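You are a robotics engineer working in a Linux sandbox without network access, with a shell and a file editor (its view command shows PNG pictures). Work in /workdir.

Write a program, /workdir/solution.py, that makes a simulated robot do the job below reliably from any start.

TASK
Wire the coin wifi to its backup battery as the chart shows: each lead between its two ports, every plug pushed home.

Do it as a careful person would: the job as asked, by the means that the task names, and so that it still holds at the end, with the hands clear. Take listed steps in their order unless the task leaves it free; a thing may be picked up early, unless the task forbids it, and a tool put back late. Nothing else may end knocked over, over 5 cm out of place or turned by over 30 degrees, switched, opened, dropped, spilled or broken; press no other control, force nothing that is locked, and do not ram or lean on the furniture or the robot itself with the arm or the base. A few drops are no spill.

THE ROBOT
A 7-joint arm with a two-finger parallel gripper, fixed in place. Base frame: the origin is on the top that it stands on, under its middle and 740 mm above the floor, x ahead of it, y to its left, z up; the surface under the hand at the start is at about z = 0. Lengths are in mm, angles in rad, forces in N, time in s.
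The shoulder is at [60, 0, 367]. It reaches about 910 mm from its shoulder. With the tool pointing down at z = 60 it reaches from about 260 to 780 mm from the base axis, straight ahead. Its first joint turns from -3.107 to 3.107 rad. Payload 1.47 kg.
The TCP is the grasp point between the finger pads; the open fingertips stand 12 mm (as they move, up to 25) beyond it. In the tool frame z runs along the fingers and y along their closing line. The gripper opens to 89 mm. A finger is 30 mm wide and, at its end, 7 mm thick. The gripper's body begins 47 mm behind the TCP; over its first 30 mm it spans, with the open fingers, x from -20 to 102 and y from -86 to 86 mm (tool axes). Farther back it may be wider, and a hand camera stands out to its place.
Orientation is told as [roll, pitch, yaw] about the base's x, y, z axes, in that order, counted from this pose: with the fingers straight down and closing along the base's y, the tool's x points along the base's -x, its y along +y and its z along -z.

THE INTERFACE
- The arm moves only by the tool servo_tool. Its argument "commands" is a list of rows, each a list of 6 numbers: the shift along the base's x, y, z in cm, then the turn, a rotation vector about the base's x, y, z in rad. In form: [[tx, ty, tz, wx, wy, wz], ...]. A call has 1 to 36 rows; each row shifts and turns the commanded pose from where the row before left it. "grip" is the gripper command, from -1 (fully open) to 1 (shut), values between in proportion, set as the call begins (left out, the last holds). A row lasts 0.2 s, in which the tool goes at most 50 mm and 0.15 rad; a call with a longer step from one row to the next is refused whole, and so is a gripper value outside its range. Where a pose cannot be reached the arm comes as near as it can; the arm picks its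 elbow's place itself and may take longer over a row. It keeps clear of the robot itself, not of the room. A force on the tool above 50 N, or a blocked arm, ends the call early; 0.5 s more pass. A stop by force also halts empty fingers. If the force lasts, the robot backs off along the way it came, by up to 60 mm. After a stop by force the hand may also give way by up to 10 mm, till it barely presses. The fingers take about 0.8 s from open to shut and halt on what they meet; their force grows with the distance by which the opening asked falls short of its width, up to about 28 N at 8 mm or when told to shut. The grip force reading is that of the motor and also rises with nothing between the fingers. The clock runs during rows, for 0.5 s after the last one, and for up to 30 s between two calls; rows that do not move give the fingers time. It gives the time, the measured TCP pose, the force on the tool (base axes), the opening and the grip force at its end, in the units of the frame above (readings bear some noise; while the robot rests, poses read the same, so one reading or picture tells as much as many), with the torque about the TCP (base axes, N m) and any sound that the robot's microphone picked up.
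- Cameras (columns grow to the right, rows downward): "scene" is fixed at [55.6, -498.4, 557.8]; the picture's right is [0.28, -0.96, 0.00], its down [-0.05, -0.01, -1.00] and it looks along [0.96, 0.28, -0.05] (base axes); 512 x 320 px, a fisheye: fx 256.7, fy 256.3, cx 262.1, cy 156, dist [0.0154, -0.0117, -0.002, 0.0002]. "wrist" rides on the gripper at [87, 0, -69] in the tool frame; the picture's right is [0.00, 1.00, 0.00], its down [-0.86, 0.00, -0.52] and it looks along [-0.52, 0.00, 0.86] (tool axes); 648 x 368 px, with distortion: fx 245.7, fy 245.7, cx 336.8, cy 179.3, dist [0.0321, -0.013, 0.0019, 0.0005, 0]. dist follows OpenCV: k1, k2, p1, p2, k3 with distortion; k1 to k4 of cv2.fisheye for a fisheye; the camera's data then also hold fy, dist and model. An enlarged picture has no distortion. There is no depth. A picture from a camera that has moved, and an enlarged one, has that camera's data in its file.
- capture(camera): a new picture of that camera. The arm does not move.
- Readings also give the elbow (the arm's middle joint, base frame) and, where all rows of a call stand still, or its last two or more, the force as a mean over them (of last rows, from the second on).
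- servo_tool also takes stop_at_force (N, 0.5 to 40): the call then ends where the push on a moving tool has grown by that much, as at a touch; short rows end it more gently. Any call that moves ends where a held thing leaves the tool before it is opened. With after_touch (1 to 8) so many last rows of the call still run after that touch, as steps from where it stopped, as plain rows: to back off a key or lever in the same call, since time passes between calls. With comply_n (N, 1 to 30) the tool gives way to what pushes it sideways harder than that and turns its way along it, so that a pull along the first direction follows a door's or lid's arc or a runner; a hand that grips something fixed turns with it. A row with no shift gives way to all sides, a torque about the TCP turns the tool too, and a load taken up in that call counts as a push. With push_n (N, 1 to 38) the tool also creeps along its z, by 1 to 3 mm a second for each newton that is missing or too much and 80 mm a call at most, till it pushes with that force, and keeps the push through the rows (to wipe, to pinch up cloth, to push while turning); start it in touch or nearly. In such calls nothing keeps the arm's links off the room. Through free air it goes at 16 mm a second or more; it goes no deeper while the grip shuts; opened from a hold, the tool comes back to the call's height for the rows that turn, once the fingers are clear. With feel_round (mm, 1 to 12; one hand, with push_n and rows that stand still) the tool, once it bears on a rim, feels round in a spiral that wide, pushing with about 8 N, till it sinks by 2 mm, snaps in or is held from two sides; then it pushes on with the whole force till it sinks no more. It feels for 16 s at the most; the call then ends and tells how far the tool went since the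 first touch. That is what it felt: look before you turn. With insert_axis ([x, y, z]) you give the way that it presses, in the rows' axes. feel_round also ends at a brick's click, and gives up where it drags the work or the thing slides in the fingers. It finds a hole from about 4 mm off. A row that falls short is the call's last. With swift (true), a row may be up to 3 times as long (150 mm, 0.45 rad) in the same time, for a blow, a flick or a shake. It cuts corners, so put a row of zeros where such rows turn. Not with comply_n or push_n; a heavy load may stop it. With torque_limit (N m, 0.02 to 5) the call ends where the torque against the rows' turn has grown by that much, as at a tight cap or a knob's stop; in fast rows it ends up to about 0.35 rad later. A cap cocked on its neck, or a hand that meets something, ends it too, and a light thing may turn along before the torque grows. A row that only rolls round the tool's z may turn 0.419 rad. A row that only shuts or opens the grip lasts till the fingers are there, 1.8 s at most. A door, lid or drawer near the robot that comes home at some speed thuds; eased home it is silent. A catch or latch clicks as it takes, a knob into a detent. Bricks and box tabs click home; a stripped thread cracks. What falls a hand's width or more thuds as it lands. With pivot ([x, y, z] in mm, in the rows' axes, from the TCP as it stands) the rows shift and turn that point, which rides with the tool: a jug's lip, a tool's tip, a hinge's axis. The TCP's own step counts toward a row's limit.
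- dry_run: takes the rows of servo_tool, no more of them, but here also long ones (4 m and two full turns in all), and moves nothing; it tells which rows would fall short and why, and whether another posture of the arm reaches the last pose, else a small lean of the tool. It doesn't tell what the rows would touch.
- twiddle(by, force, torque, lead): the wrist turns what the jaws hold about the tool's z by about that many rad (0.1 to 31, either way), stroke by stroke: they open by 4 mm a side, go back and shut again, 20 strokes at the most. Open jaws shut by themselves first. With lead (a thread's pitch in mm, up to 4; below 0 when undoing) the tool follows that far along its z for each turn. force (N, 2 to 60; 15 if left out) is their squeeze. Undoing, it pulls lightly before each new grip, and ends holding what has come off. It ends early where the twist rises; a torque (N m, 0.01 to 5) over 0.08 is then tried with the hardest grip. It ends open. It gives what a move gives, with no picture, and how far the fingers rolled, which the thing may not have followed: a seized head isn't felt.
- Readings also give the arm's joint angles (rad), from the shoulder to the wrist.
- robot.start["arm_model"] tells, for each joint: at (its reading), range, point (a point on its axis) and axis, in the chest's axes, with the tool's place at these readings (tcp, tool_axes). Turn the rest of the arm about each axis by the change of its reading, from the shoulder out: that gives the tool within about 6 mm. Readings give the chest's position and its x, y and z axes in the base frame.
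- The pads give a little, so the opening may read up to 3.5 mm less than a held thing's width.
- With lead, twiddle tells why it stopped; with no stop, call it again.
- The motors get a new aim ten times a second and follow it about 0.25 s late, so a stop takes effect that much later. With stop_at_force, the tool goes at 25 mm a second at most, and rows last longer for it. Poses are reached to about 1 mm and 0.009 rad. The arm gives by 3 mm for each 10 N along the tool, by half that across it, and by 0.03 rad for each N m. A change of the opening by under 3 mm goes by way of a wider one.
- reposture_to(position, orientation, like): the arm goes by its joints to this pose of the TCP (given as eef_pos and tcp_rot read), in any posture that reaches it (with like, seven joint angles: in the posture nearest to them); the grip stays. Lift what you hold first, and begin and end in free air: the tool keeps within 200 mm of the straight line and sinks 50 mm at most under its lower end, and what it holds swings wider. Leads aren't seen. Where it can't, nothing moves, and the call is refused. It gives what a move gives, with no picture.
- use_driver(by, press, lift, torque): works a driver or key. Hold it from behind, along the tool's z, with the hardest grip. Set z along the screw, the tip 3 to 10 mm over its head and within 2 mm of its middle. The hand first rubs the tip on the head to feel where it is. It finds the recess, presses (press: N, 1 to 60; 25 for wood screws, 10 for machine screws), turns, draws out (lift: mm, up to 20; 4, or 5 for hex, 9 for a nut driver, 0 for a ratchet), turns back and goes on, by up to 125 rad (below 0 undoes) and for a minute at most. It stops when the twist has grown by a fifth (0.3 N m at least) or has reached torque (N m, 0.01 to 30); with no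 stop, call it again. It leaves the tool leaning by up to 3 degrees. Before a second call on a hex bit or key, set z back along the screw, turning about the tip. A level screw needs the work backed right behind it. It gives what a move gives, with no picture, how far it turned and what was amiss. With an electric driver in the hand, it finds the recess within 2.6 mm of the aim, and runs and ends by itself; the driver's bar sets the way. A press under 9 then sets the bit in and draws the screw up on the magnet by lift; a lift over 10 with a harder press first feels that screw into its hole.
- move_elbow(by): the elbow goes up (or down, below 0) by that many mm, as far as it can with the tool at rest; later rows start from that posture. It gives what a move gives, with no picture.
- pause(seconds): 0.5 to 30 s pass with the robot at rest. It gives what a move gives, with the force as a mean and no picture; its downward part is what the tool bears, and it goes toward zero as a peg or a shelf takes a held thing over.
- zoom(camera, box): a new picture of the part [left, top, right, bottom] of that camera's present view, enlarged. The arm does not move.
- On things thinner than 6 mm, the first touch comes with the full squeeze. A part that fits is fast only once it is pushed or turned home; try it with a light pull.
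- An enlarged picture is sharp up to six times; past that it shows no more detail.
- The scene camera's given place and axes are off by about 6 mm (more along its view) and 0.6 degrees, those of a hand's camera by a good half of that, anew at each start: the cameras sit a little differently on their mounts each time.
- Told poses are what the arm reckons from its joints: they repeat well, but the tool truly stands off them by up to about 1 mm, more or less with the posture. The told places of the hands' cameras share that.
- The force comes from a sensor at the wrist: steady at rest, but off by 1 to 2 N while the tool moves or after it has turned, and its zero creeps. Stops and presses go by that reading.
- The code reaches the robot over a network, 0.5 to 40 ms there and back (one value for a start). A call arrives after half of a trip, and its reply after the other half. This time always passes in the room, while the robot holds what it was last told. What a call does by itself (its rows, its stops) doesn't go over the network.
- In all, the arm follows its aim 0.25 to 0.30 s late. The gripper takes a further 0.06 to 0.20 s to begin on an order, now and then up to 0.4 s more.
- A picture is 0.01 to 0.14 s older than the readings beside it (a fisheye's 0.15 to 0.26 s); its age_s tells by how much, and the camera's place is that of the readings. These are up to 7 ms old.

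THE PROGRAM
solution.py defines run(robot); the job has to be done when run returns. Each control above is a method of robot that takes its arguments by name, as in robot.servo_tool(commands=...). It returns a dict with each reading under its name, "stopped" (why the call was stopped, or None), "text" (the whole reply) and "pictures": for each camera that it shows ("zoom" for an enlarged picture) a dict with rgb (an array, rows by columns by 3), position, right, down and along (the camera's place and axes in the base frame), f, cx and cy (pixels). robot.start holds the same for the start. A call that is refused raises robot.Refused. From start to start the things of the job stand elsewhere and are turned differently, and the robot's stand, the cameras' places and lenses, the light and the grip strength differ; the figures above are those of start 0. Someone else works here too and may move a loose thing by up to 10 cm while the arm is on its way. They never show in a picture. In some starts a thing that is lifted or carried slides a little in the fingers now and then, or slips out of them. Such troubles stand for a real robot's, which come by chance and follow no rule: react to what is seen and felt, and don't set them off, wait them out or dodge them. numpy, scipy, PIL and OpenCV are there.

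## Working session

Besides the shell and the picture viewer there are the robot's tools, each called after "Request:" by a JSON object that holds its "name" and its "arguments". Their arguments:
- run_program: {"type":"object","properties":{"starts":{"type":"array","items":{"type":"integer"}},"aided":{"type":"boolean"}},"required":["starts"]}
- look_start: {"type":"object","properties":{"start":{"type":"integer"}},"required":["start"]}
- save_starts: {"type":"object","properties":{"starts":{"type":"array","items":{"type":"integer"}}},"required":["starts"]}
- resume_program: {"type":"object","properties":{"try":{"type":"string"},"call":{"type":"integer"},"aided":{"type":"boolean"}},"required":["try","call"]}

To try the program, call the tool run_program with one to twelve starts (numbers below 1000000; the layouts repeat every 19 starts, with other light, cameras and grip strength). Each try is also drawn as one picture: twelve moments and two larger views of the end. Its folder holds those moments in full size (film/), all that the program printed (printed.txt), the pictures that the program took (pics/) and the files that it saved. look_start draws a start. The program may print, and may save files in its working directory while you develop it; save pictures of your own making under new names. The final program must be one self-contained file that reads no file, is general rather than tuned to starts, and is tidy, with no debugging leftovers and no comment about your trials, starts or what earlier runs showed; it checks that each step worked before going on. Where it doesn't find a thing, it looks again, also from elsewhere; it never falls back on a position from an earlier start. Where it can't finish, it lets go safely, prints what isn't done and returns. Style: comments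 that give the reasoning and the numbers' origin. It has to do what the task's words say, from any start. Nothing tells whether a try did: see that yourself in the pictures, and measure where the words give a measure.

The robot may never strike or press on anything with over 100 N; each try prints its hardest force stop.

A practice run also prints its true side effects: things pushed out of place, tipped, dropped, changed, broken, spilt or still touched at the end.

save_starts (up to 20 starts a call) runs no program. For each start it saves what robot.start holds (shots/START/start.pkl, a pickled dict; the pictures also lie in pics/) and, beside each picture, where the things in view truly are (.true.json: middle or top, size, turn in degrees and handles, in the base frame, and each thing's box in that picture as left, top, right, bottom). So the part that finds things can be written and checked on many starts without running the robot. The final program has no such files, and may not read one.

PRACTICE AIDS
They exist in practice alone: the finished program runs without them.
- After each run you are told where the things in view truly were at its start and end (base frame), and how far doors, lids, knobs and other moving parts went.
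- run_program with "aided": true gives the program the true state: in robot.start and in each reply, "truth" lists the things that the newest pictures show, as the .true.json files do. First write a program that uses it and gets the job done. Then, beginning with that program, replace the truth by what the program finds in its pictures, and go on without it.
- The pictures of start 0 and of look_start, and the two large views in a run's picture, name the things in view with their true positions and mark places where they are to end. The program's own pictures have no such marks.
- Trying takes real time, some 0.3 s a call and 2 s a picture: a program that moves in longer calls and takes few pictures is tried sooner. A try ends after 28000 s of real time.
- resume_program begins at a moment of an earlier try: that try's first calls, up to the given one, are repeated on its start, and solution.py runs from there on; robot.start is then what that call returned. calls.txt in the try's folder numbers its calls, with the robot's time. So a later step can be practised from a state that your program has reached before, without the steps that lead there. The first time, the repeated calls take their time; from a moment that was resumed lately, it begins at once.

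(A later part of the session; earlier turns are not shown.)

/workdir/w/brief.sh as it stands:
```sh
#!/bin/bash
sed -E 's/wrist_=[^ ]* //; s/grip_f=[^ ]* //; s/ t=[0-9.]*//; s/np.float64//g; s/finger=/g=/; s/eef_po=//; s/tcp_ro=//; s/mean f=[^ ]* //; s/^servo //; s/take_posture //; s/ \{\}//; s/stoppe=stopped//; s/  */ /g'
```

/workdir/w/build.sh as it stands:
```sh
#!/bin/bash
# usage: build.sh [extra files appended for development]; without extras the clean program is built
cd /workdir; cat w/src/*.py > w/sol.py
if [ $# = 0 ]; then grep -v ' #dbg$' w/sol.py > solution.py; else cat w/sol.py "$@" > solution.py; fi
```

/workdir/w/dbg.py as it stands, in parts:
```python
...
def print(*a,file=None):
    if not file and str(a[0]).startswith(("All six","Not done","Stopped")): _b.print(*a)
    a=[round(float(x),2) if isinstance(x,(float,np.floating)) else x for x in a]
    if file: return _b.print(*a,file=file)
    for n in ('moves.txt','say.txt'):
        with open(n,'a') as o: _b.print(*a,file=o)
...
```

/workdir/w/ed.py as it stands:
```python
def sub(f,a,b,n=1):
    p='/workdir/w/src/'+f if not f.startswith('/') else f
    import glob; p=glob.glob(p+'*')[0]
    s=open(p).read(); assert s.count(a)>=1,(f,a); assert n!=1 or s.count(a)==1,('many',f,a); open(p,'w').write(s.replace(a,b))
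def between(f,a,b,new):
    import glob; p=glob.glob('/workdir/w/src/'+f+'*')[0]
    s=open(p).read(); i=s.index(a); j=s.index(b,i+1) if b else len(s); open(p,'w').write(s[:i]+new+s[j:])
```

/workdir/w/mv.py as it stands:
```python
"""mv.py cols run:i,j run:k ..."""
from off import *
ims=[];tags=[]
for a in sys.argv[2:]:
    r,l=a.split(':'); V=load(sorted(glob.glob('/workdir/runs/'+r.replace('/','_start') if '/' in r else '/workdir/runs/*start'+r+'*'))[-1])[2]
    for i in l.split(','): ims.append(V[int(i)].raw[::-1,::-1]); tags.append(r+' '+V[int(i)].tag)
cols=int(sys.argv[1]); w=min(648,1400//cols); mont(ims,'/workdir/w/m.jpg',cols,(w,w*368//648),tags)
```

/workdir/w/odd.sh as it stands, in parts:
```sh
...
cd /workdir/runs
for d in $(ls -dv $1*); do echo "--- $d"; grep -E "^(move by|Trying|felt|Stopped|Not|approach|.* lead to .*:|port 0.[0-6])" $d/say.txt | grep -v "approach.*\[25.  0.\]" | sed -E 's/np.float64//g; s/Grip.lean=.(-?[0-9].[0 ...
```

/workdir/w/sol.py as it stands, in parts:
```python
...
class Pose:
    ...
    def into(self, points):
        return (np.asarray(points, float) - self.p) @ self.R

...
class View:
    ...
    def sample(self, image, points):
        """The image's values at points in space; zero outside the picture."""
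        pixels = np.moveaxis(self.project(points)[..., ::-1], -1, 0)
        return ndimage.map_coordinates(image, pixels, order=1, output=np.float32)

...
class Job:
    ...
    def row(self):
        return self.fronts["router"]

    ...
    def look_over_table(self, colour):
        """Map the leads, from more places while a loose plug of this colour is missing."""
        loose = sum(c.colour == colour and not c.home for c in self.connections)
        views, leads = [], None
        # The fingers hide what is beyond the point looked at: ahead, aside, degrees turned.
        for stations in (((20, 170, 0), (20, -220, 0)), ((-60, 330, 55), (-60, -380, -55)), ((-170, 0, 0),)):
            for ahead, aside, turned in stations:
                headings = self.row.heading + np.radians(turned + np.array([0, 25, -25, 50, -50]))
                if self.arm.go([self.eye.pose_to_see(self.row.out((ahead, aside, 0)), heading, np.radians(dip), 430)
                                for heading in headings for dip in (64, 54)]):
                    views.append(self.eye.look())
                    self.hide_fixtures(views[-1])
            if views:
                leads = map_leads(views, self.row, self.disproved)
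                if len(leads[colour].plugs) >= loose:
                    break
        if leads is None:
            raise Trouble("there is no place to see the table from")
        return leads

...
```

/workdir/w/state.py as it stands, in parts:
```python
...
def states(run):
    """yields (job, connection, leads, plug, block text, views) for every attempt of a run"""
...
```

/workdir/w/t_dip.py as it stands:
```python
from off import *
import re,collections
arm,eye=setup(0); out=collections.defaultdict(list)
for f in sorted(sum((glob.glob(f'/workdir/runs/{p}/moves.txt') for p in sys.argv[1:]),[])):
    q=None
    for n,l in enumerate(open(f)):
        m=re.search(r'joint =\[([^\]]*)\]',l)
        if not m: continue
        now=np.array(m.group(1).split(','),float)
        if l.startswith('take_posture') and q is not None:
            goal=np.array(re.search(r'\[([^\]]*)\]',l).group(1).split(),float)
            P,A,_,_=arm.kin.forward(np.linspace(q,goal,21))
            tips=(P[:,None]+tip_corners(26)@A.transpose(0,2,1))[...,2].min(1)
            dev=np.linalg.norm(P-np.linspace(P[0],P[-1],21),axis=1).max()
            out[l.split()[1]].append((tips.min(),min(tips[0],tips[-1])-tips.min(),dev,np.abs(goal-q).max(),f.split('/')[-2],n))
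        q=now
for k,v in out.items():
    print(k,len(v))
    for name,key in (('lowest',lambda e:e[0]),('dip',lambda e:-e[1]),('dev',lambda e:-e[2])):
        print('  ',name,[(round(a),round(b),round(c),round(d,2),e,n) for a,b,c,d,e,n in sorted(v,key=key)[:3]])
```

Request:
{"name": "run_program", "arguments": {"starts": [9501,9516,9507,9545,9564,9520,9535,9525,9527,9515,9511,9502], "aided": true}}

```text
start 9501: the program ran to its end; ended at 477 s after 305 calls; force stops 0; side effects: none; picture: runs/045_start9501/film.png
truly, at the start (base frame, mm): red lead middle [626.0, 308.0, 4.0]; red plug middle [825.0, 277.0, 7.0], turned -95.0 degrees; red plug middle [436.0, 369.0, 11.0], turned -115.0 degrees; yellow lead middle [392.0, 285.0, 3.0]; yellow plug middle [575.0, 349.0, 8.0], turned -68.0 degrees; yellow plug middle [205.0, 234.0, 8.0], turned -76.0 degrees; blue lead middle [417.0, 356.0, 2.0]; blue plug middle [736.0, 392.0, 7.0], turned -84.0 degrees; blue plug middle [97.0, 321.0, 7.0], turned -84.0 degrees
truly, at the end (base frame, mm): red lead middle [692.0, 263.0, 24.0]; red plug middle [730.0, 174.0, 50.0], turned -180.0 degrees; red plug middle [605.0, 174.0, 50.0], turned 0.0 degrees; yellow lead middle [436.0, 271.0, 27.0]; yellow plug middle [495.0, 172.0, 50.0], turned 180.0 degrees; yellow plug middle [363.0, 172.0, 50.0], turned 0.0 degrees; blue lead middle [567.0, 282.0, 21.0]; blue plug middle [830.0, 174.0, 50.0], turned -180.0 degrees; blue plug middle [297.0, 174.0, 50.0], turned -1.0 degrees; wiring chart middle [562.0, -78.0, 175.0], turned -180.0 degrees
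All six plugs are home.

start 9516: the program ran to its end; ended at 447 s after 315 calls; force stops 0; side effects: none; picture: runs/045_start9516/film.png
truly, at the start (base frame, mm): red lead middle [601.0, 236.0, 3.0]; red plug middle [801.0, 212.0, 7.0], turned -97.0 degrees; red plug middle [401.0, 260.0, 7.0], turned -97.0 degrees; yellow lead middle [435.0, 296.0, 5.0]; yellow plug middle [627.0, 274.0, 8.0], turned -95.0 degrees; yellow plug middle [245.0, 328.0, 8.0], turned -99.0 degrees; blue lead middle [424.0, 330.0, 3.0]; blue plug middle [742.0, 285.0, 7.0], turned -98.0 degrees; blue plug middle [105.0, 377.0, 7.0], turned -98.0 degrees
truly, at the end (base frame, mm): red lead middle [679.0, 276.0, 26.0]; red plug middle [730.0, 174.0, 50.0], turned 180.0 degrees; yellow lead middle [444.0, 269.0, 26.0]; yellow plug middle [495.0, 172.0, 50.0], turned 180.0 degrees; yellow plug middle [363.0, 172.0, 50.0], turned 0.0 degrees; blue lead middle [561.0, 279.0, 21.0]; blue plug middle [830.0, 174.0, 50.0], turned -179.0 degrees; blue plug middle [297.0, 174.0, 50.0], turned 0.0 degrees; wiring chart middle [469.0, -80.0, 175.0], turned -168.0 degrees
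All six plugs are home.

start 9507: the program ran to its end; ended at 532 s after 352 calls; force stops 0; side effects: none; picture: runs/045_start9507/film.png
truly, at the start (base frame, mm): red lead middle [154.0, -451.0, 4.0]; red plug middle [167.0, -249.0, 7.0], turned -2.0 degrees; red plug middle [142.0, -652.0, 7.0], turned -2.0 degrees; yellow lead middle [155.0, -577.0, 4.0]; yellow plug middle [194.0, -399.0, 8.0], turned -28.0 degrees; yellow plug middle [145.0, -764.0, 8.0], turned -11.0 degrees; blue lead middle [205.0, -370.0, 2.0]; blue plug middle [166.0, -51.0, 7.0], turned 7.0 degrees; blue plug middle [245.0, -690.0, 7.0], turned 7.0 degrees; wiring chart middle [557.0, -384.0, 175.0], turned -81.0 degrees
truly, at the end (base frame, mm): red lead middle [188.0, -312.0, 29.0]; red plug middle [276.0, -270.0, 50.0], turned -90.0 degrees; red plug middle [276.0, -395.0, 50.0], turned 90.0 degrees; yellow lead middle [183.0, -553.0, 24.0]; yellow plug middle [277.0, -505.0, 50.0], turned -90.0 degrees; yellow plug middle [277.0, -637.0, 49.0], turned 90.0 degrees; blue lead middle [199.0, -425.0, 19.0]; blue plug middle [276.0, -170.0, 50.0], turned -90.0 degrees; blue plug middle [276.0, -703.0, 50.0], turned 90.0 degrees; wiring chart middle [557.0, -384.0, 175.0], turned -81.0 degrees
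All six plugs are home.

start 9545: the program ran to its end; ended at 667 s after 423 calls; force stops 0; side effects: none; picture: runs/045_start9545/film.png
truly, at the start (base frame, mm): red lead middle [154.0, -451.0, 4.0]; red plug middle [167.0, -249.0, 7.0], turned -2.0 degrees; yellow lead middle [155.0, -577.0, 4.0]; yellow plug middle [194.0, -399.0, 8.0], turned -28.0 degrees; yellow plug middle [145.0, -764.0, 8.0], turned -11.0 degrees; blue lead middle [205.0, -370.0, 2.0]; blue plug middle [166.0, -51.0, 7.0], turned 7.0 degrees; wiring chart middle [557.0, -384.0, 175.0], turned -81.0 degrees
truly, at the end (base frame, mm): red lead middle [190.0, -306.0, 31.0]; red plug middle [276.0, -270.0, 50.0], turned -91.0 degrees; red plug middle [276.0, -395.0, 50.0], turned 90.0 degrees; yellow lead middle [179.0, -566.0, 24.0]; yellow plug middle [278.0, -505.0, 50.0], turned -90.0 degrees; blue lead middle [187.0, -431.0, 23.0]; blue plug middle [276.0, -170.0, 50.0], turned -90.0 degrees; wiring chart middle [557.0, -384.0, 175.0], turned -81.0 degrees
All six plugs are home.

start 9564: the program ran to its end; ended at 445 s after 303 calls; force stops 0; side effects: none; picture: runs/045_start9564/film.png
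truly, at the start (base frame, mm): red lead middle [154.0, -451.0, 4.0]; red plug middle [167.0, -249.0, 7.0], turned -2.0 degrees; red plug middle [142.0, -652.0, 7.0], turned -2.0 degrees; yellow lead middle [155.0, -577.0, 4.0]; yellow plug middle [194.0, -399.0, 8.0], turned -28.0 degrees; yellow plug middle [145.0, -764.0, 8.0], turned -11.0 degrees; blue lead middle [205.0, -370.0, 2.0]; blue plug middle [166.0, -51.0, 7.0], turned 7.0 degrees; blue plug middle [245.0, -690.0, 7.0], turned 7.0 degrees
truly, at the end (base frame, mm): red lead middle [189.0, -356.0, 29.0]; red plug middle [276.0, -270.0, 50.0], turned -90.0 degrees; red plug middle [276.0, -395.0, 50.0], turned 90.0 degrees; yellow lead middle [180.0, -561.0, 25.0]; yellow plug middle [277.0, -505.0, 50.0], turned -90.0 degrees; yellow plug middle [277.0, -637.0, 50.0], turned 90.0 degrees; blue lead middle [187.0, -426.0, 22.0]; blue plug middle [276.0, -170.0, 50.0], turned -90.0 degrees; blue plug middle [276.0, -703.0, 50.0], turned 91.0 degrees; wiring chart middle [557.0, -384.0, 175.0], turned -81.0 degrees
All six plugs are home.

start 9520: the program ran to its end; ended at 489 s after 320 calls; force stops 0; side effects: none; picture: runs/045_start9520/film.png
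truly, at the start (base frame, mm): red lead middle [626.0, 308.0, 4.0]; red plug middle [825.0, 277.0, 7.0], turned -95.0 degrees; red plug middle [436.0, 369.0, 11.0], turned -115.0 degrees; yellow lead middle [392.0, 285.0, 3.0]; yellow plug middle [575.0, 349.0, 8.0], turned -68.0 degrees; yellow plug middle [205.0, 234.0, 8.0], turned -76.0 degrees; blue lead middle [417.0, 356.0, 2.0]; blue plug middle [736.0, 392.0, 7.0], turned -84.0 degrees; blue plug middle [97.0, 321.0, 7.0], turned -84.0 degrees
truly, at the end (base frame, mm): red lead middle [691.0, 266.0, 25.0]; red plug middle [730.0, 174.0, 50.0], turned -180.0 degrees; red plug middle [605.0, 175.0, 51.0], turned 1.0 degrees; yellow lead middle [430.0, 270.0, 25.0]; yellow plug middle [495.0, 173.0, 50.0], turned -179.0 degrees; yellow plug middle [363.0, 172.0, 50.0], turned 0.0 degrees; blue lead middle [566.0, 282.0, 21.0]; blue plug middle [830.0, 174.0, 50.0], turned -180.0 degrees; blue plug middle [297.0, 174.0, 51.0], turned 0.0 degrees; wiring chart middle [562.0, -78.0, 175.0], turned -180.0 degrees
All six plugs are home.

start 9535: the program ran to its end; ended at 450 s after 315 calls; force stops 0; side effects: none; picture: runs/045_start9535/film.png
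truly, at the start (base frame, mm): red lead middle [601.0, 236.0, 3.0]; red plug middle [801.0, 212.0, 7.0], turned -97.0 degrees; red plug middle [401.0, 260.0, 7.0], turned -97.0 degrees; yellow lead middle [435.0, 296.0, 5.0]; yellow plug middle [627.0, 274.0, 8.0], turned -95.0 degrees; yellow plug middle [245.0, 328.0, 8.0], turned -99.0 degrees; blue lead middle [424.0, 330.0, 3.0]; blue plug middle [742.0, 285.0, 7.0], turned -98.0 degrees; blue plug middle [105.0, 377.0, 7.0], turned -98.0 degrees; wiring chart middle [469.0, -81.0, 175.0], turned -168.0 degrees
truly, at the end (base frame, mm): red lead middle [680.0, 276.0, 25.0]; red plug middle [730.0, 174.0, 50.0], turned 180.0 degrees; red plug middle [605.0, 174.0, 50.0], turned 0.0 degrees; yellow lead middle [444.0, 270.0, 27.0]; yellow plug middle [495.0, 173.0, 50.0], turned -180.0 degrees; yellow plug middle [363.0, 172.0, 50.0], turned 0.0 degrees; blue lead middle [560.0, 278.0, 21.0]; blue plug middle [830.0, 174.0, 50.0], turned -179.0 degrees; blue plug middle [297.0, 174.0, 50.0], turned -1.0 degrees; wiring chart middle [469.0, -81.0, 175.0], turned -168.0 degrees
All six plugs are home.

start 9525: the program ran to its end; ended at 584 s after 404 calls; force stops 0; side effects: none; picture: runs/045_start9525/film.png
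truly, at the start (base frame, mm): red lead middle [210.0, -387.0, 3.0]; red plug middle [173.0, -189.0, 7.0], turned 11.0 degrees; red plug middle [247.0, -585.0, 7.0], turned 10.0 degrees; yellow lead middle [199.0, -567.0, 4.0]; yellow plug middle [258.0, -383.0, 8.0], turned -19.0 degrees; yellow plug middle [143.0, -752.0, 8.0], turned -17.0 degrees; blue lead middle [98.0, -360.0, 2.0]; blue plug middle [155.0, -44.0, 7.0], turned -10.0 degrees; blue plug middle [41.0, -677.0, 7.0], turned -10.0 degrees
truly, at the end (base frame, mm): red lead middle [173.0, -277.0, 23.0]; red plug middle [275.0, -220.0, 50.0], turned -90.0 degrees; red plug middle [276.0, -345.0, 50.0], turned 90.0 degrees; yellow lead middle [179.0, -517.0, 24.0]; yellow plug middle [277.0, -455.0, 50.0], turned -90.0 degrees; yellow plug middle [277.0, -587.0, 49.0], turned 90.0 degrees; blue lead middle [164.0, -383.0, 21.0]; blue plug middle [276.0, -120.0, 50.0], turned -90.0 degrees; blue plug middle [276.0, -653.0, 50.0], turned 90.0 degrees; wiring chart middle [531.0, -404.0, 175.0], turned -94.0 degrees
All six plugs are home.

start 9527: the program ran to its end; ended at 577 s after 390 calls; force stops 0; side effects: none; picture: runs/045_start9527/film.png
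truly, at the start (base frame, mm): red lead middle [344.0, 276.0, 3.0]; red plug middle [156.0, 348.0, 7.0], turned 71.0 degrees; red plug middle [536.0, 213.0, 7.0], turned 72.0 degrees; yellow lead middle [524.0, 328.0, 3.0]; yellow plug middle [335.0, 292.0, 8.0], turned 100.0 degrees; yellow plug middle [713.0, 365.0, 8.0], turned 101.0 degrees; blue lead middle [278.0, 215.0, 2.0]; blue plug middle [-41.0, 256.0, 7.0], turned 83.0 degrees; blue plug middle [597.0, 175.0, 7.0], turned 83.0 degrees
truly, at the end (base frame, mm): red lead middle [300.0, 274.0, 26.0]; red plug middle [220.0, 376.0, 50.0], turned 0.0 degrees; red plug middle [345.0, 376.0, 49.0], turned -180.0 degrees; yellow lead middle [511.0, 280.0, 24.0]; yellow plug middle [455.0, 378.0, 50.0], turned 0.0 degrees; yellow plug middle [587.0, 378.0, 50.0], turned -180.0 degrees; blue lead middle [380.0, 265.0, 21.0]; blue plug middle [120.0, 376.0, 50.0], turned 0.0 degrees; wiring chart middle [399.0, 584.0, 175.0], turned 3.0 degrees
All six plugs are home.

start 9515: the program ran to its end; ended at 712 s after 476 calls; force stops 0; side effects: none; picture: runs/045_start9515/film.png
truly, at the start (base frame, mm): red lead middle [394.0, 27.0, 3.0]; red plug middle [271.0, 187.0, 7.0], turned 37.0 degrees; red plug middle [522.0, -129.0, 7.0], turned 48.0 degrees; yellow lead middle [568.0, -205.0, 3.0]; yellow plug middle [451.0, -51.0, 12.0], turned 44.0 degrees; yellow plug middle [680.0, -363.0, 8.0], turned 35.0 degrees; blue lead middle [526.0, -189.0, 3.0]; blue plug middle [390.0, 110.0, 7.0], turned 34.0 degrees; blue plug middle [749.0, -424.0, 7.0], turned 34.0 degrees; wiring chart middle [788.0, 126.0, 175.0], turned -52.0 degrees
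truly, at the end (base frame, mm): red lead middle [370.0, 48.0, 43.0]; red plug middle [421.0, 110.0, 50.0], turned -46.0 degrees; red plug middle [508.0, 22.0, 50.0], turned 131.0 degrees; yellow lead middle [561.0, -166.0, 25.0]; yellow plug middle [589.0, -55.0, 50.0], turned -45.0 degrees; yellow plug middle [682.0, -149.0, 50.0], turned 135.0 degrees; blue lead middle [461.0, -88.0, 17.0]; blue plug middle [351.0, 181.0, 49.0], turned -45.0 degrees
All six plugs are home.

start 9511: the program ran to its end; ended at 403 s after 285 calls; force stops 0; side effects: none; picture: runs/045_start9511/film.png
truly, at the start (base frame, mm): red lead middle [444.0, -132.0, 3.0]; red plug middle [333.0, 36.0, 7.0], turned 33.0 degrees; red plug middle [555.0, -301.0, 7.0], turned 32.0 degrees; yellow lead middle [569.0, -283.0, 3.0]; yellow plug middle [405.0, -179.0, 8.0], turned 58.0 degrees; yellow plug middle [732.0, -387.0, 8.0], turned 58.0 degrees; blue lead middle [408.0, -218.0, 2.0]; blue plug middle [229.0, 48.0, 7.0], turned 34.0 degrees; blue plug middle [589.0, -485.0, 7.0], turned 34.0 degrees
truly, at the end (base frame, mm): red lead middle [386.0, -70.0, 26.0]; red plug middle [421.0, 39.0, 50.0], turned -45.0 degrees; red plug middle [510.0, -49.0, 50.0], turned 135.0 degrees; yellow lead middle [564.0, -239.0, 24.0]; yellow plug middle [589.0, -126.0, 50.0], turned -45.0 degrees; yellow plug middle [682.0, -219.0, 50.0], turned 135.0 degrees; blue lead middle [462.0, -154.0, 19.0]; blue plug middle [351.0, 110.0, 50.0], turned -44.0 degrees; blue plug middle [727.0, -267.0, 50.0], turned 135.0 degrees; wiring chart middle [739.0, 47.0, 175.0], turned -34.0 degrees
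All six plugs are home.

start 9502: the program ran to its end; ended at 445 s after 308 calls; force stops 0; side effects: none; picture: runs/045_start9502/film.png
truly, at the start (base frame, mm): red lead middle [482.0, 17.0, 3.0]; red plug middle [349.0, 168.0, 7.0], turned 41.0 degrees; red plug middle [615.0, -135.0, 7.0], turned 41.0 degrees; yellow lead middle [651.0, -214.0, 3.0]; yellow plug middle [507.0, -85.0, 8.0], turned 48.0 degrees; yellow plug middle [795.0, -343.0, 8.0], turned 48.0 degrees; blue lead middle [452.0, -194.0, 2.0]; blue plug middle [678.0, -424.0, 7.0], turned 44.0 degrees; wiring chart middle [710.0, 147.0, 175.0], turned -49.0 degrees
truly, at the end (base frame, mm): red lead middle [387.0, 0.0, 25.0]; red plug middle [421.0, 110.0, 50.0], turned -45.0 degrees; red plug middle [510.0, 21.0, 50.0], turned 136.0 degrees; yellow lead middle [560.0, -165.0, 24.0]; yellow plug middle [589.0, -55.0, 50.0], turned -45.0 degrees; yellow plug middle [682.0, -148.0, 50.0], turned 135.0 degrees; blue lead middle [458.0, -80.0, 25.0]; blue plug middle [351.0, 181.0, 50.0], turned -45.0 degrees; blue plug middle [727.0, -196.0, 50.0], turned 135.0 degrees; wiring chart middle [710.0, 147.0, 175.0], turned -49.0 degrees
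All six plugs are home.
```

```bash
cd /workdir/w && cp -r src src_045; cat odd.sh; ./odd.sh 045 | cut -c1-200; grep -c "backing out" ../runs/045*/say.txt | grep -v ":0"; grep -c "heard=pop" ../runs/045*/moves.txt | grep -v ":0"; grep -c "OVER" ../runs/045*/say.txt | grep -v ":0"; python3 t_dip.py '045_*' | sed 's/np.float64//g' | grep -A3 "^glide" | cut -c1-170
```

```text
#!/bin/bash
# odd.sh run : only the unusual events
cd /workdir/runs
for d in $(ls -dv $1*); do echo "--- $d"; grep -E "^(move by|Trying|felt|Stopped|Not|approach|.* lead to .*:|port 0.[0-6])" $d/say.txt | grep -v "approach.*\[25.  0.\]" | sed -E 's/np.float64//g; s/Grip.lean=.(-?[0-9].[0-9]{1,2})[0-9]*., roll=.(-?[0-9].[0-9]{1,2})[0-9]*., flip=(.)[a-z]*./\1,\2,\3/; s/(-?[0-9]{2,3})\.[0-9]*/\1/g; s/([0-9]\.[0-9])[0-9]([] ])/\1\2/g; s/  */ /g; s/ lead to//g; s/\[ /[/g' | uniq -c | sed 's/^ *1 //; s/^  *//' | cut -c1-170 | head -${2:-30}; done
--- 045_start9501
approach red battery 12 V [25 15] 14
approach blue battery 5 V [14 30] 30
move by wire 174 0.0,0.0,F [-114 288 6.5 ] [-114 118 6.5 ] 
move by wire 169 0.0,0.0,F [-232 200 6.8] [-232 30 6.5 ] 
--- 045_start9502
approach blue battery 5 V [19 0.] 11
move by wire 101 0.69,0.0,F [-24 286 6.6] [-108 201 6.5 ] 
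move by wire 191 0.0,0.0,F [-43 -155 6.4] [-128 -70 6.5 ] 
--- 045_start9507
approach red battery 12 V [19 0.] 8.11
move by clearing blue coin box POWER [-43 -254 6.5 ]
move by wire 73 0.69,0.0,F [-43 -254 6.5 ] [-190 -169 6.5 ] 
move by wire 310 0.34,0.0,T [-169 -175 6.8] [-169 -5.1 6.5 ] OVER
move by backing out
move by wire 116 0.69,0.0,F [-126 414 6.7] [-211 267 6.5 ] 
--- 045_start9511
--- 045_start9515
approach blue battery 5 V [19 0.] 10
move by clearing blue battery 5 V [-34 216 6.5 ]
move by wire 87 0.0,0.0,F [-34 216 6.5 ] [-154 96 6.5 ] 
8 blue battery 5 V: the hand can get neither at the plug nor at its wire
8 blue coin box POWER: the hand can get neither at the plug nor at its wire
2 blue battery 5 V: the hand can get neither at the plug nor at its wire
move by wire 82 0.0,0.0,F [-186 -331 6.5] [-164 -249 6.5 ] 
--- 045_start9516
approach red battery 12 V [25 15] 13
approach blue battery 5 V [14 30] 30
move by wire 87 0.34,0.0,F [-50 265 7.0] [-75 222 6.5 ] 
move by wire 160 0.0,0.0,F [-112 88 8.2] [-185 46 7.5 ] 
--- 045_start9520
approach red battery 12 V [25 15] 13
approach blue battery 5 V [14 30] 30
move by wire 173 0.0,0.0,F [-115 289 6.5 ] [-115 119 6.5 ] 
move by wire 170 0.0,0.0,F [-234 201 6.7] [-234 31 6.5 ] 
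--- 045_start9525
approach red battery 12 V [25 15] 11
approach blue battery 5 V [14 0.] 21
move by clearing yellow router LAN [-28 28 7.5 ]
move by wire 148 0.0,0.0,F [-28 28 7.5 ] [-132 -31 7.5 ] 
2 Trying another way: a move was refused: it found no way there; nothing moved
move by wire 291 0.0,0.0,F [-132 373 6.6] [-132 253 6.5 ] 
move by wire 220 0.0,0.0,F [-163 270 6.7] [-248 123 6.5 ] 
move by wire 78 0.0,0.0,F [-164 123 6.8] [-207 49 6.5 ] 
--- 045_start9527
approach blue battery 5 V [14 0.] 10
move by clearing yellow coin box DATA [-23 -325 7.5 ]
move by wire 164 0.34,0.0,F [-23 -325 7.5 ] [-127 -265 7.5 ] 
move by wire 57 0.34,0.0,F [-38 257 6.4] [-81 232 6.5 ] 
move by wire 119 0.0,0.0,F [-86 147 8.5] [-146 43 7.5 ] 
move by wire 205 0.34,0.0,F [-134 455 6.6] [-91 430 6.5 ] 
move by wire 166 0.0,0.0,F [-140 426 6.4] [-139 256 6.5 ] OVER
--- 045_start9535
approach red battery 12 V [25 15] 14
approach blue battery 5 V [14 30] 30
move by wire 87 0.34,0.0,F [-50 265 6.5] [-75 222 6.5 ] 
move by wire 160 0.0,0.0,F [-112 88 8.5] [-186 46 7.5 ] 
--- 045_start9545
move by clearing blue coin box POWER [-43 -254 6.5 ]
move by wire 73 0.69,0.0,F [-43 -254 6.5 ] [-191 -169 6.5 ] 
move by wire 295 0.34,0.0,T [-168 -173 7.0] [-168 -3.3 6.5 ] OVER
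move by backing out
move by clearing yellow router LAN [-58 155 7.5 ]
move by wire 263 0.0,0.0,F [-58 155 7.5 ] [-162 95 7.5 ] 
move by wire 86 0.69,0.0,F [-128 415 6.9] [-213 268 6.5 ] 
move by plug 0.69,-0.17,F [-262 270 6.8] [-262 150 6.5 ]
--- 045_start9564
approach blue battery 5 V [25 15] 14
move by clearing blue coin box POWER [-43 -254 6.5 ]
move by wire 71 0.69,0.0,F [-43 -254 6.5 ] [-190 -169 6.5 ] 
move by wire 128 0.34,0.0,F [-126 414 6.7 ] [-210 267 6.5 ] 
../runs/045_start9507/say.txt:1
../runs/045_start9545/say.txt:1
../runs/045_start9507/say.txt:1
../runs/045_start9527/say.txt:1
../runs/045_start9545/say.txt:1
glide<take 76
   lowest [(24, 0, 1, (0.11), '045_start9516', 317), (25, 0, 1, (0.11), '045_start9535', 318), (25, 0, 1, (0.13), '045_start9501', 73)]
   dip [(25, 0, 1, (0.13), '045_start9501', 73), (30, 0, 1, (0.1), '045_start9501', 122), (31, 0, 1, (0.16), '045_start9501', 169)]
   dev [(29, 0, 6, (0.25), '045_start9527', 390), (28, 0, 2, (0.23), '045_start9545', 366), (29, 0, 2, (0.2), '045_start9515', 132)]
glide<follow 99
   lowest [(21, 0, 2, (0.33), '045_start9527', 401), (22, 0, 3, (0.27), '045_start9527', 400), (39, 0, 2, (0.31), '045_start9527', 402)]
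   dip [(60, 15, 20, (0.59), '045_start9515', 94), (71, 3, 5, (0.34), '045_start9545', 421), (57, 2, 3, (0.3), '045_start9545', 427)]
   dev [(60, 15, 20, (0.59), '045_start9515', 94), (71, 3, 5, (0.34), '045_start9545', 421), (67, 0, 5, (0.31), '045_start9515', 596)]
```

```bash
cd /workdir/w && cat > story.sh <<'E'
#!/bin/bash
grep -vE "^(top|both|held|port|miss|push|closed|towed|approach|row|servo|take_posture|wire|VIEW [0-9]+ (look_over|measure|line_up|pull_wire|zoom_on<take|find|zoom_on<look_at_port))" /workdir/runs/$1/moves.txt | sed -E 's/np.float64//g; s/Grip\(lean=//; s/roll=//; s/flip=//; s/zoom_on<look_at_plug//; s/([0-9]\.[0-9]{2})[0-9]+/\1/g; s/([0-9]{2})\.[0-9]*/\1/g; s/  */ /g; s/False/F/g; s/True/T/g; s/ lead to//' | cut -c1-130 | awk '/^==/{printf "\n"} {printf "%s | ",$0}' | cut -c1-${2:-300}
E
chmod +x story.sh; ./story.sh 045_start9515 | awk 'NR<8||NR==14||NR>21'
```

```text
VIEW 0 __init__<run | move by clearing blue battery 5 V [-34 216 6.5 ] | move by wire 87 (0.0), (0.0), F) [-34 216 6.5 ] [-154 96 6.5 ]  | 
== red battery 12 V 2 | VIEW 17  | hemmed F covered F chain T [-66 354 5.94] 82 | cover F F F | 
== red router POWER 1 | VIEW 23  | hemmed F covered F chain T [-106 -69 6.49] -85 | cover F F F | 
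== yellow router LAN 2 | VIEW 29  | hemmed T covered F chain T [-96 57 8.66] 79 | cover F F F | VIEW 30 would_hook<advance | hook 0 5 F | 
== yellow coin box DATA 1 | VIEW 36  | hemmed F covered F chain T [-164 -341 7.31] -85 | cover F F F | 
== blue battery 5 V 2 | VIEW 42  | hemmed F covered T chain T [-152 101 6.75] 73 | cover F T F | blue battery 5 V: the hand can get neither at the plug nor at its wire | 
== blue battery 5 V 2 | VIEW 45  | hemmed F covered T chain T [-152 100 6.78] 73 | cover F T F | blue battery 5 V: the hand can get neither at the plug nor at its wire | 
== blue coin box POWER 2 | blue coin box POWER: the hand can get neither at the plug nor at its wire | 
== blue battery 5 V 2 | VIEW 86  | hemmed F covered T chain T [-151 102 6.72] 73 | cover F T F | blue battery 5 V: the hand can get neither at the plug nor at its wire | 
== blue battery 5 V 2 | VIEW 89  | hemmed F covered T chain T [-152 101 6.82] 73 | cover F T F | blue battery 5 V: the hand can get neither at the plug nor at its wire | 
== blue battery 5 V 2 | VIEW 92  | hemmed F covered T chain T [-152 100 6.78] 73 | cover F T F | 
== blue coin box POWER 1 | VIEW 98  | hemmed F covered F chain F [-186 -331 6.51] -110 | cover F F F | move by wire 82 (0.0), (0.0), F) [-186 -331 6.51] [-164 -249 6.5 ]  | 
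== blue coin box POWER 1 | VIEW 102  | hemmed F covered F chain T [-182 -246 6.65] -127 | cover F F F | in port blue coin box POWER 1.0 [0.31 0.13 0. ] 0.68 | in port yellow coin box DATA 1.0 [-0.13 0.03 0.01] 0.65 | in port yellow router LAN 1.0 [-0.09 0.11 0.02] 0.68 | in port red router POWER 1.0
```

```bash
cd /workdir/w && grep "in port red" ../runs/045_start9515/say.txt; sed -n '92,97p' ../runs/045_start9515/moves.txt | ./brief.sh | cut -c1-200; python3 mv.py 3 045/9515:40,41,42,96,97,109
```

```text
in port red lead to router POWER 1.0 [ 0.58  0.18 -0.  ] 0.65
in port red lead to battery 12 V 1.0 [-0.05  0.7   0.01] 0.58
in port red lead to router POWER 1.0 [-0.36  0.75  0.  ] 0.64
in port red lead to battery 12 V 1.0 [-0.07  0.73  0.01] 0.58
glide<follow [ 1.42 0.01 -1.12 2.85 1.3 0.43 0.7 ] [327.6,114.1,105.3] [0.0,-0.44,1.503] force=[-0.2,-0.1,-0.4] g=13.2 joint =[1.236,0.007,-0.942,2.85,1.299,0.431,0.696]
glide<follow [ 1.64 0.01 -1.34 2.85 1.3 0.44 0.7 ] [327.6,114.1,105.3] [0.0,-0.44,1.503] force=[-0.1,-0.1,-0.3] g=13.2 joint =[1.236,0.007,-0.942,2.85,1.299,0.431,0.696]
slide<follow {'stop_at_force': 5.0} [352.1,88.4,104.9] [-0.002,-0.44,1.145] force=[0.1,-0.2,0.0] g=13.2 joint =[1.203,0.04,-0.937,2.829,1.59,0.363,0.731]
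glide<follow [ 1.79 0.38 -1.51 2.84 1.68 0.69 0.77] [352.5,88.4,105.0] [0.0,-0.438,1.145] force=[0.1,0.0,-0.1] g=13.2 joint =[1.782,0.354,-1.499,2.833,1.669,0.665,0.766]
glide<follow [ 1.79 0.34 -1.5 2.84 1.67 0.65 0.77] [352.5,88.4,105.6] [0.002,-0.436,1.145] force=[0.2,0.1,0.1] g=13.2 joint =[1.785,0.326,-1.504,2.834,1.656,0.639,0.768]
slide<follow {'stop_at_force': 5.0} [377.9,66.2,105.2] [0.001,-0.437,0.785] force=[-0.3,0.0,-0.4] g=13.2 joint =[1.691,0.372,-1.398,2.805,1.868,0.559,0.942]
```

View /workdir/w/m.jpg

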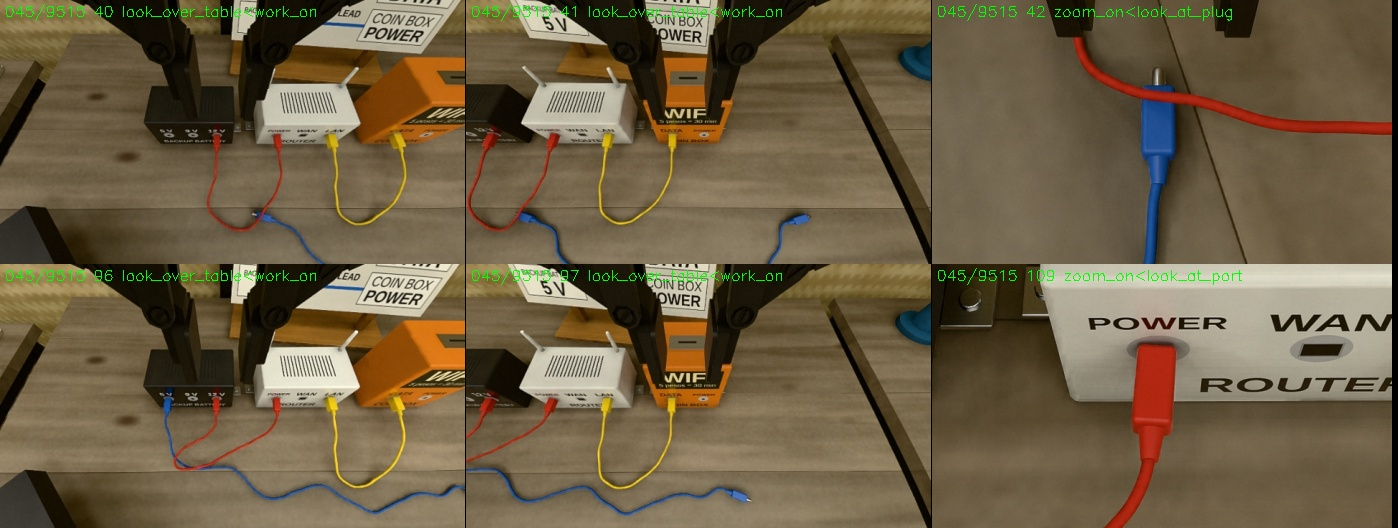

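```bash
cd /workdir/w && python3 - <<'E'
from ed import *
sub('i_job','''        """Map the leads, from more places while a loose plug of this colour is missing."""''','''        """Map the leads, from more places while a loose plug of this colour is missing or
        its wire runs out of sight."""''')
sub('i_job','''                if len(leads[colour].plugs) >= loose:
''','''                in_sight = sum(view.sample(view.unhidden, leads[colour].wire - 15 * self.row.ahead) for view in views)
                if len(leads[colour].plugs) >= loose and in_sight.all():
''')
E
./build.sh w/dbg.py; cat > t_out.py <<'E'
from state import *
import sys
for run in sys.argv[1:]:
    o=[]
    for j,c,leads,plug,b,vs in states(run):
        if len(o)>9: break
        w=leads()[c.colour].wire; s=sum(v.sample(v.unhidden,w-15*j.row.ahead) for v in vs)
        o.append((len(vs),int((s==0).sum()),j.row.into(w[s==0]).mean(0)[:2].round().tolist() if (s==0).any() else ''))
    print(run,o)
E
python3 t_out.py 045_start9515 045_start9507 045_start9527 045_start9501 2>&1 | tail
```

```text
045_start9515 [(4, 0, ''), (2, 0, ''), (2, 0, ''), (2, 0, ''), (2, 61, [-220.0, -156.0]), (2, 69, [-219.0, -159.0]), (2, 62, [-219.0, -176.0]), (2, 69, [-220.0, -170.0]), (2, 59, [-221.0, -148.0]), (2, 66, [-221.0, -139.0])]
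045_start9507 [(4, 0, ''), (2, 0, ''), (2, 0, ''), (2, 0, ''), (2, 0, ''), (2, 0, ''), (2, 78, [-219.0, 209.0]), (2, 0, '')]
045_start9527 [(4, 0, ''), (2, 0, ''), (2, 0, ''), (2, 0, ''), (2, 0, ''), (2, 0, ''), (2, 9, [-222.0, -200.0]), (2, 24, [-226.0, 178.0]), (2, 107, [-227.0, -86.0]), (2, 98, [-228.0, 44.0])]
045_start9501 [(2, 0, ''), (2, 16, [-223.0, -118.0]), (2, 16, [-222.0, -78.0]), (2, 0, ''), (2, 0, ''), (2, 121, [-226.0, 7.0]), (5, 0, ''), (2, 0, '')]
```

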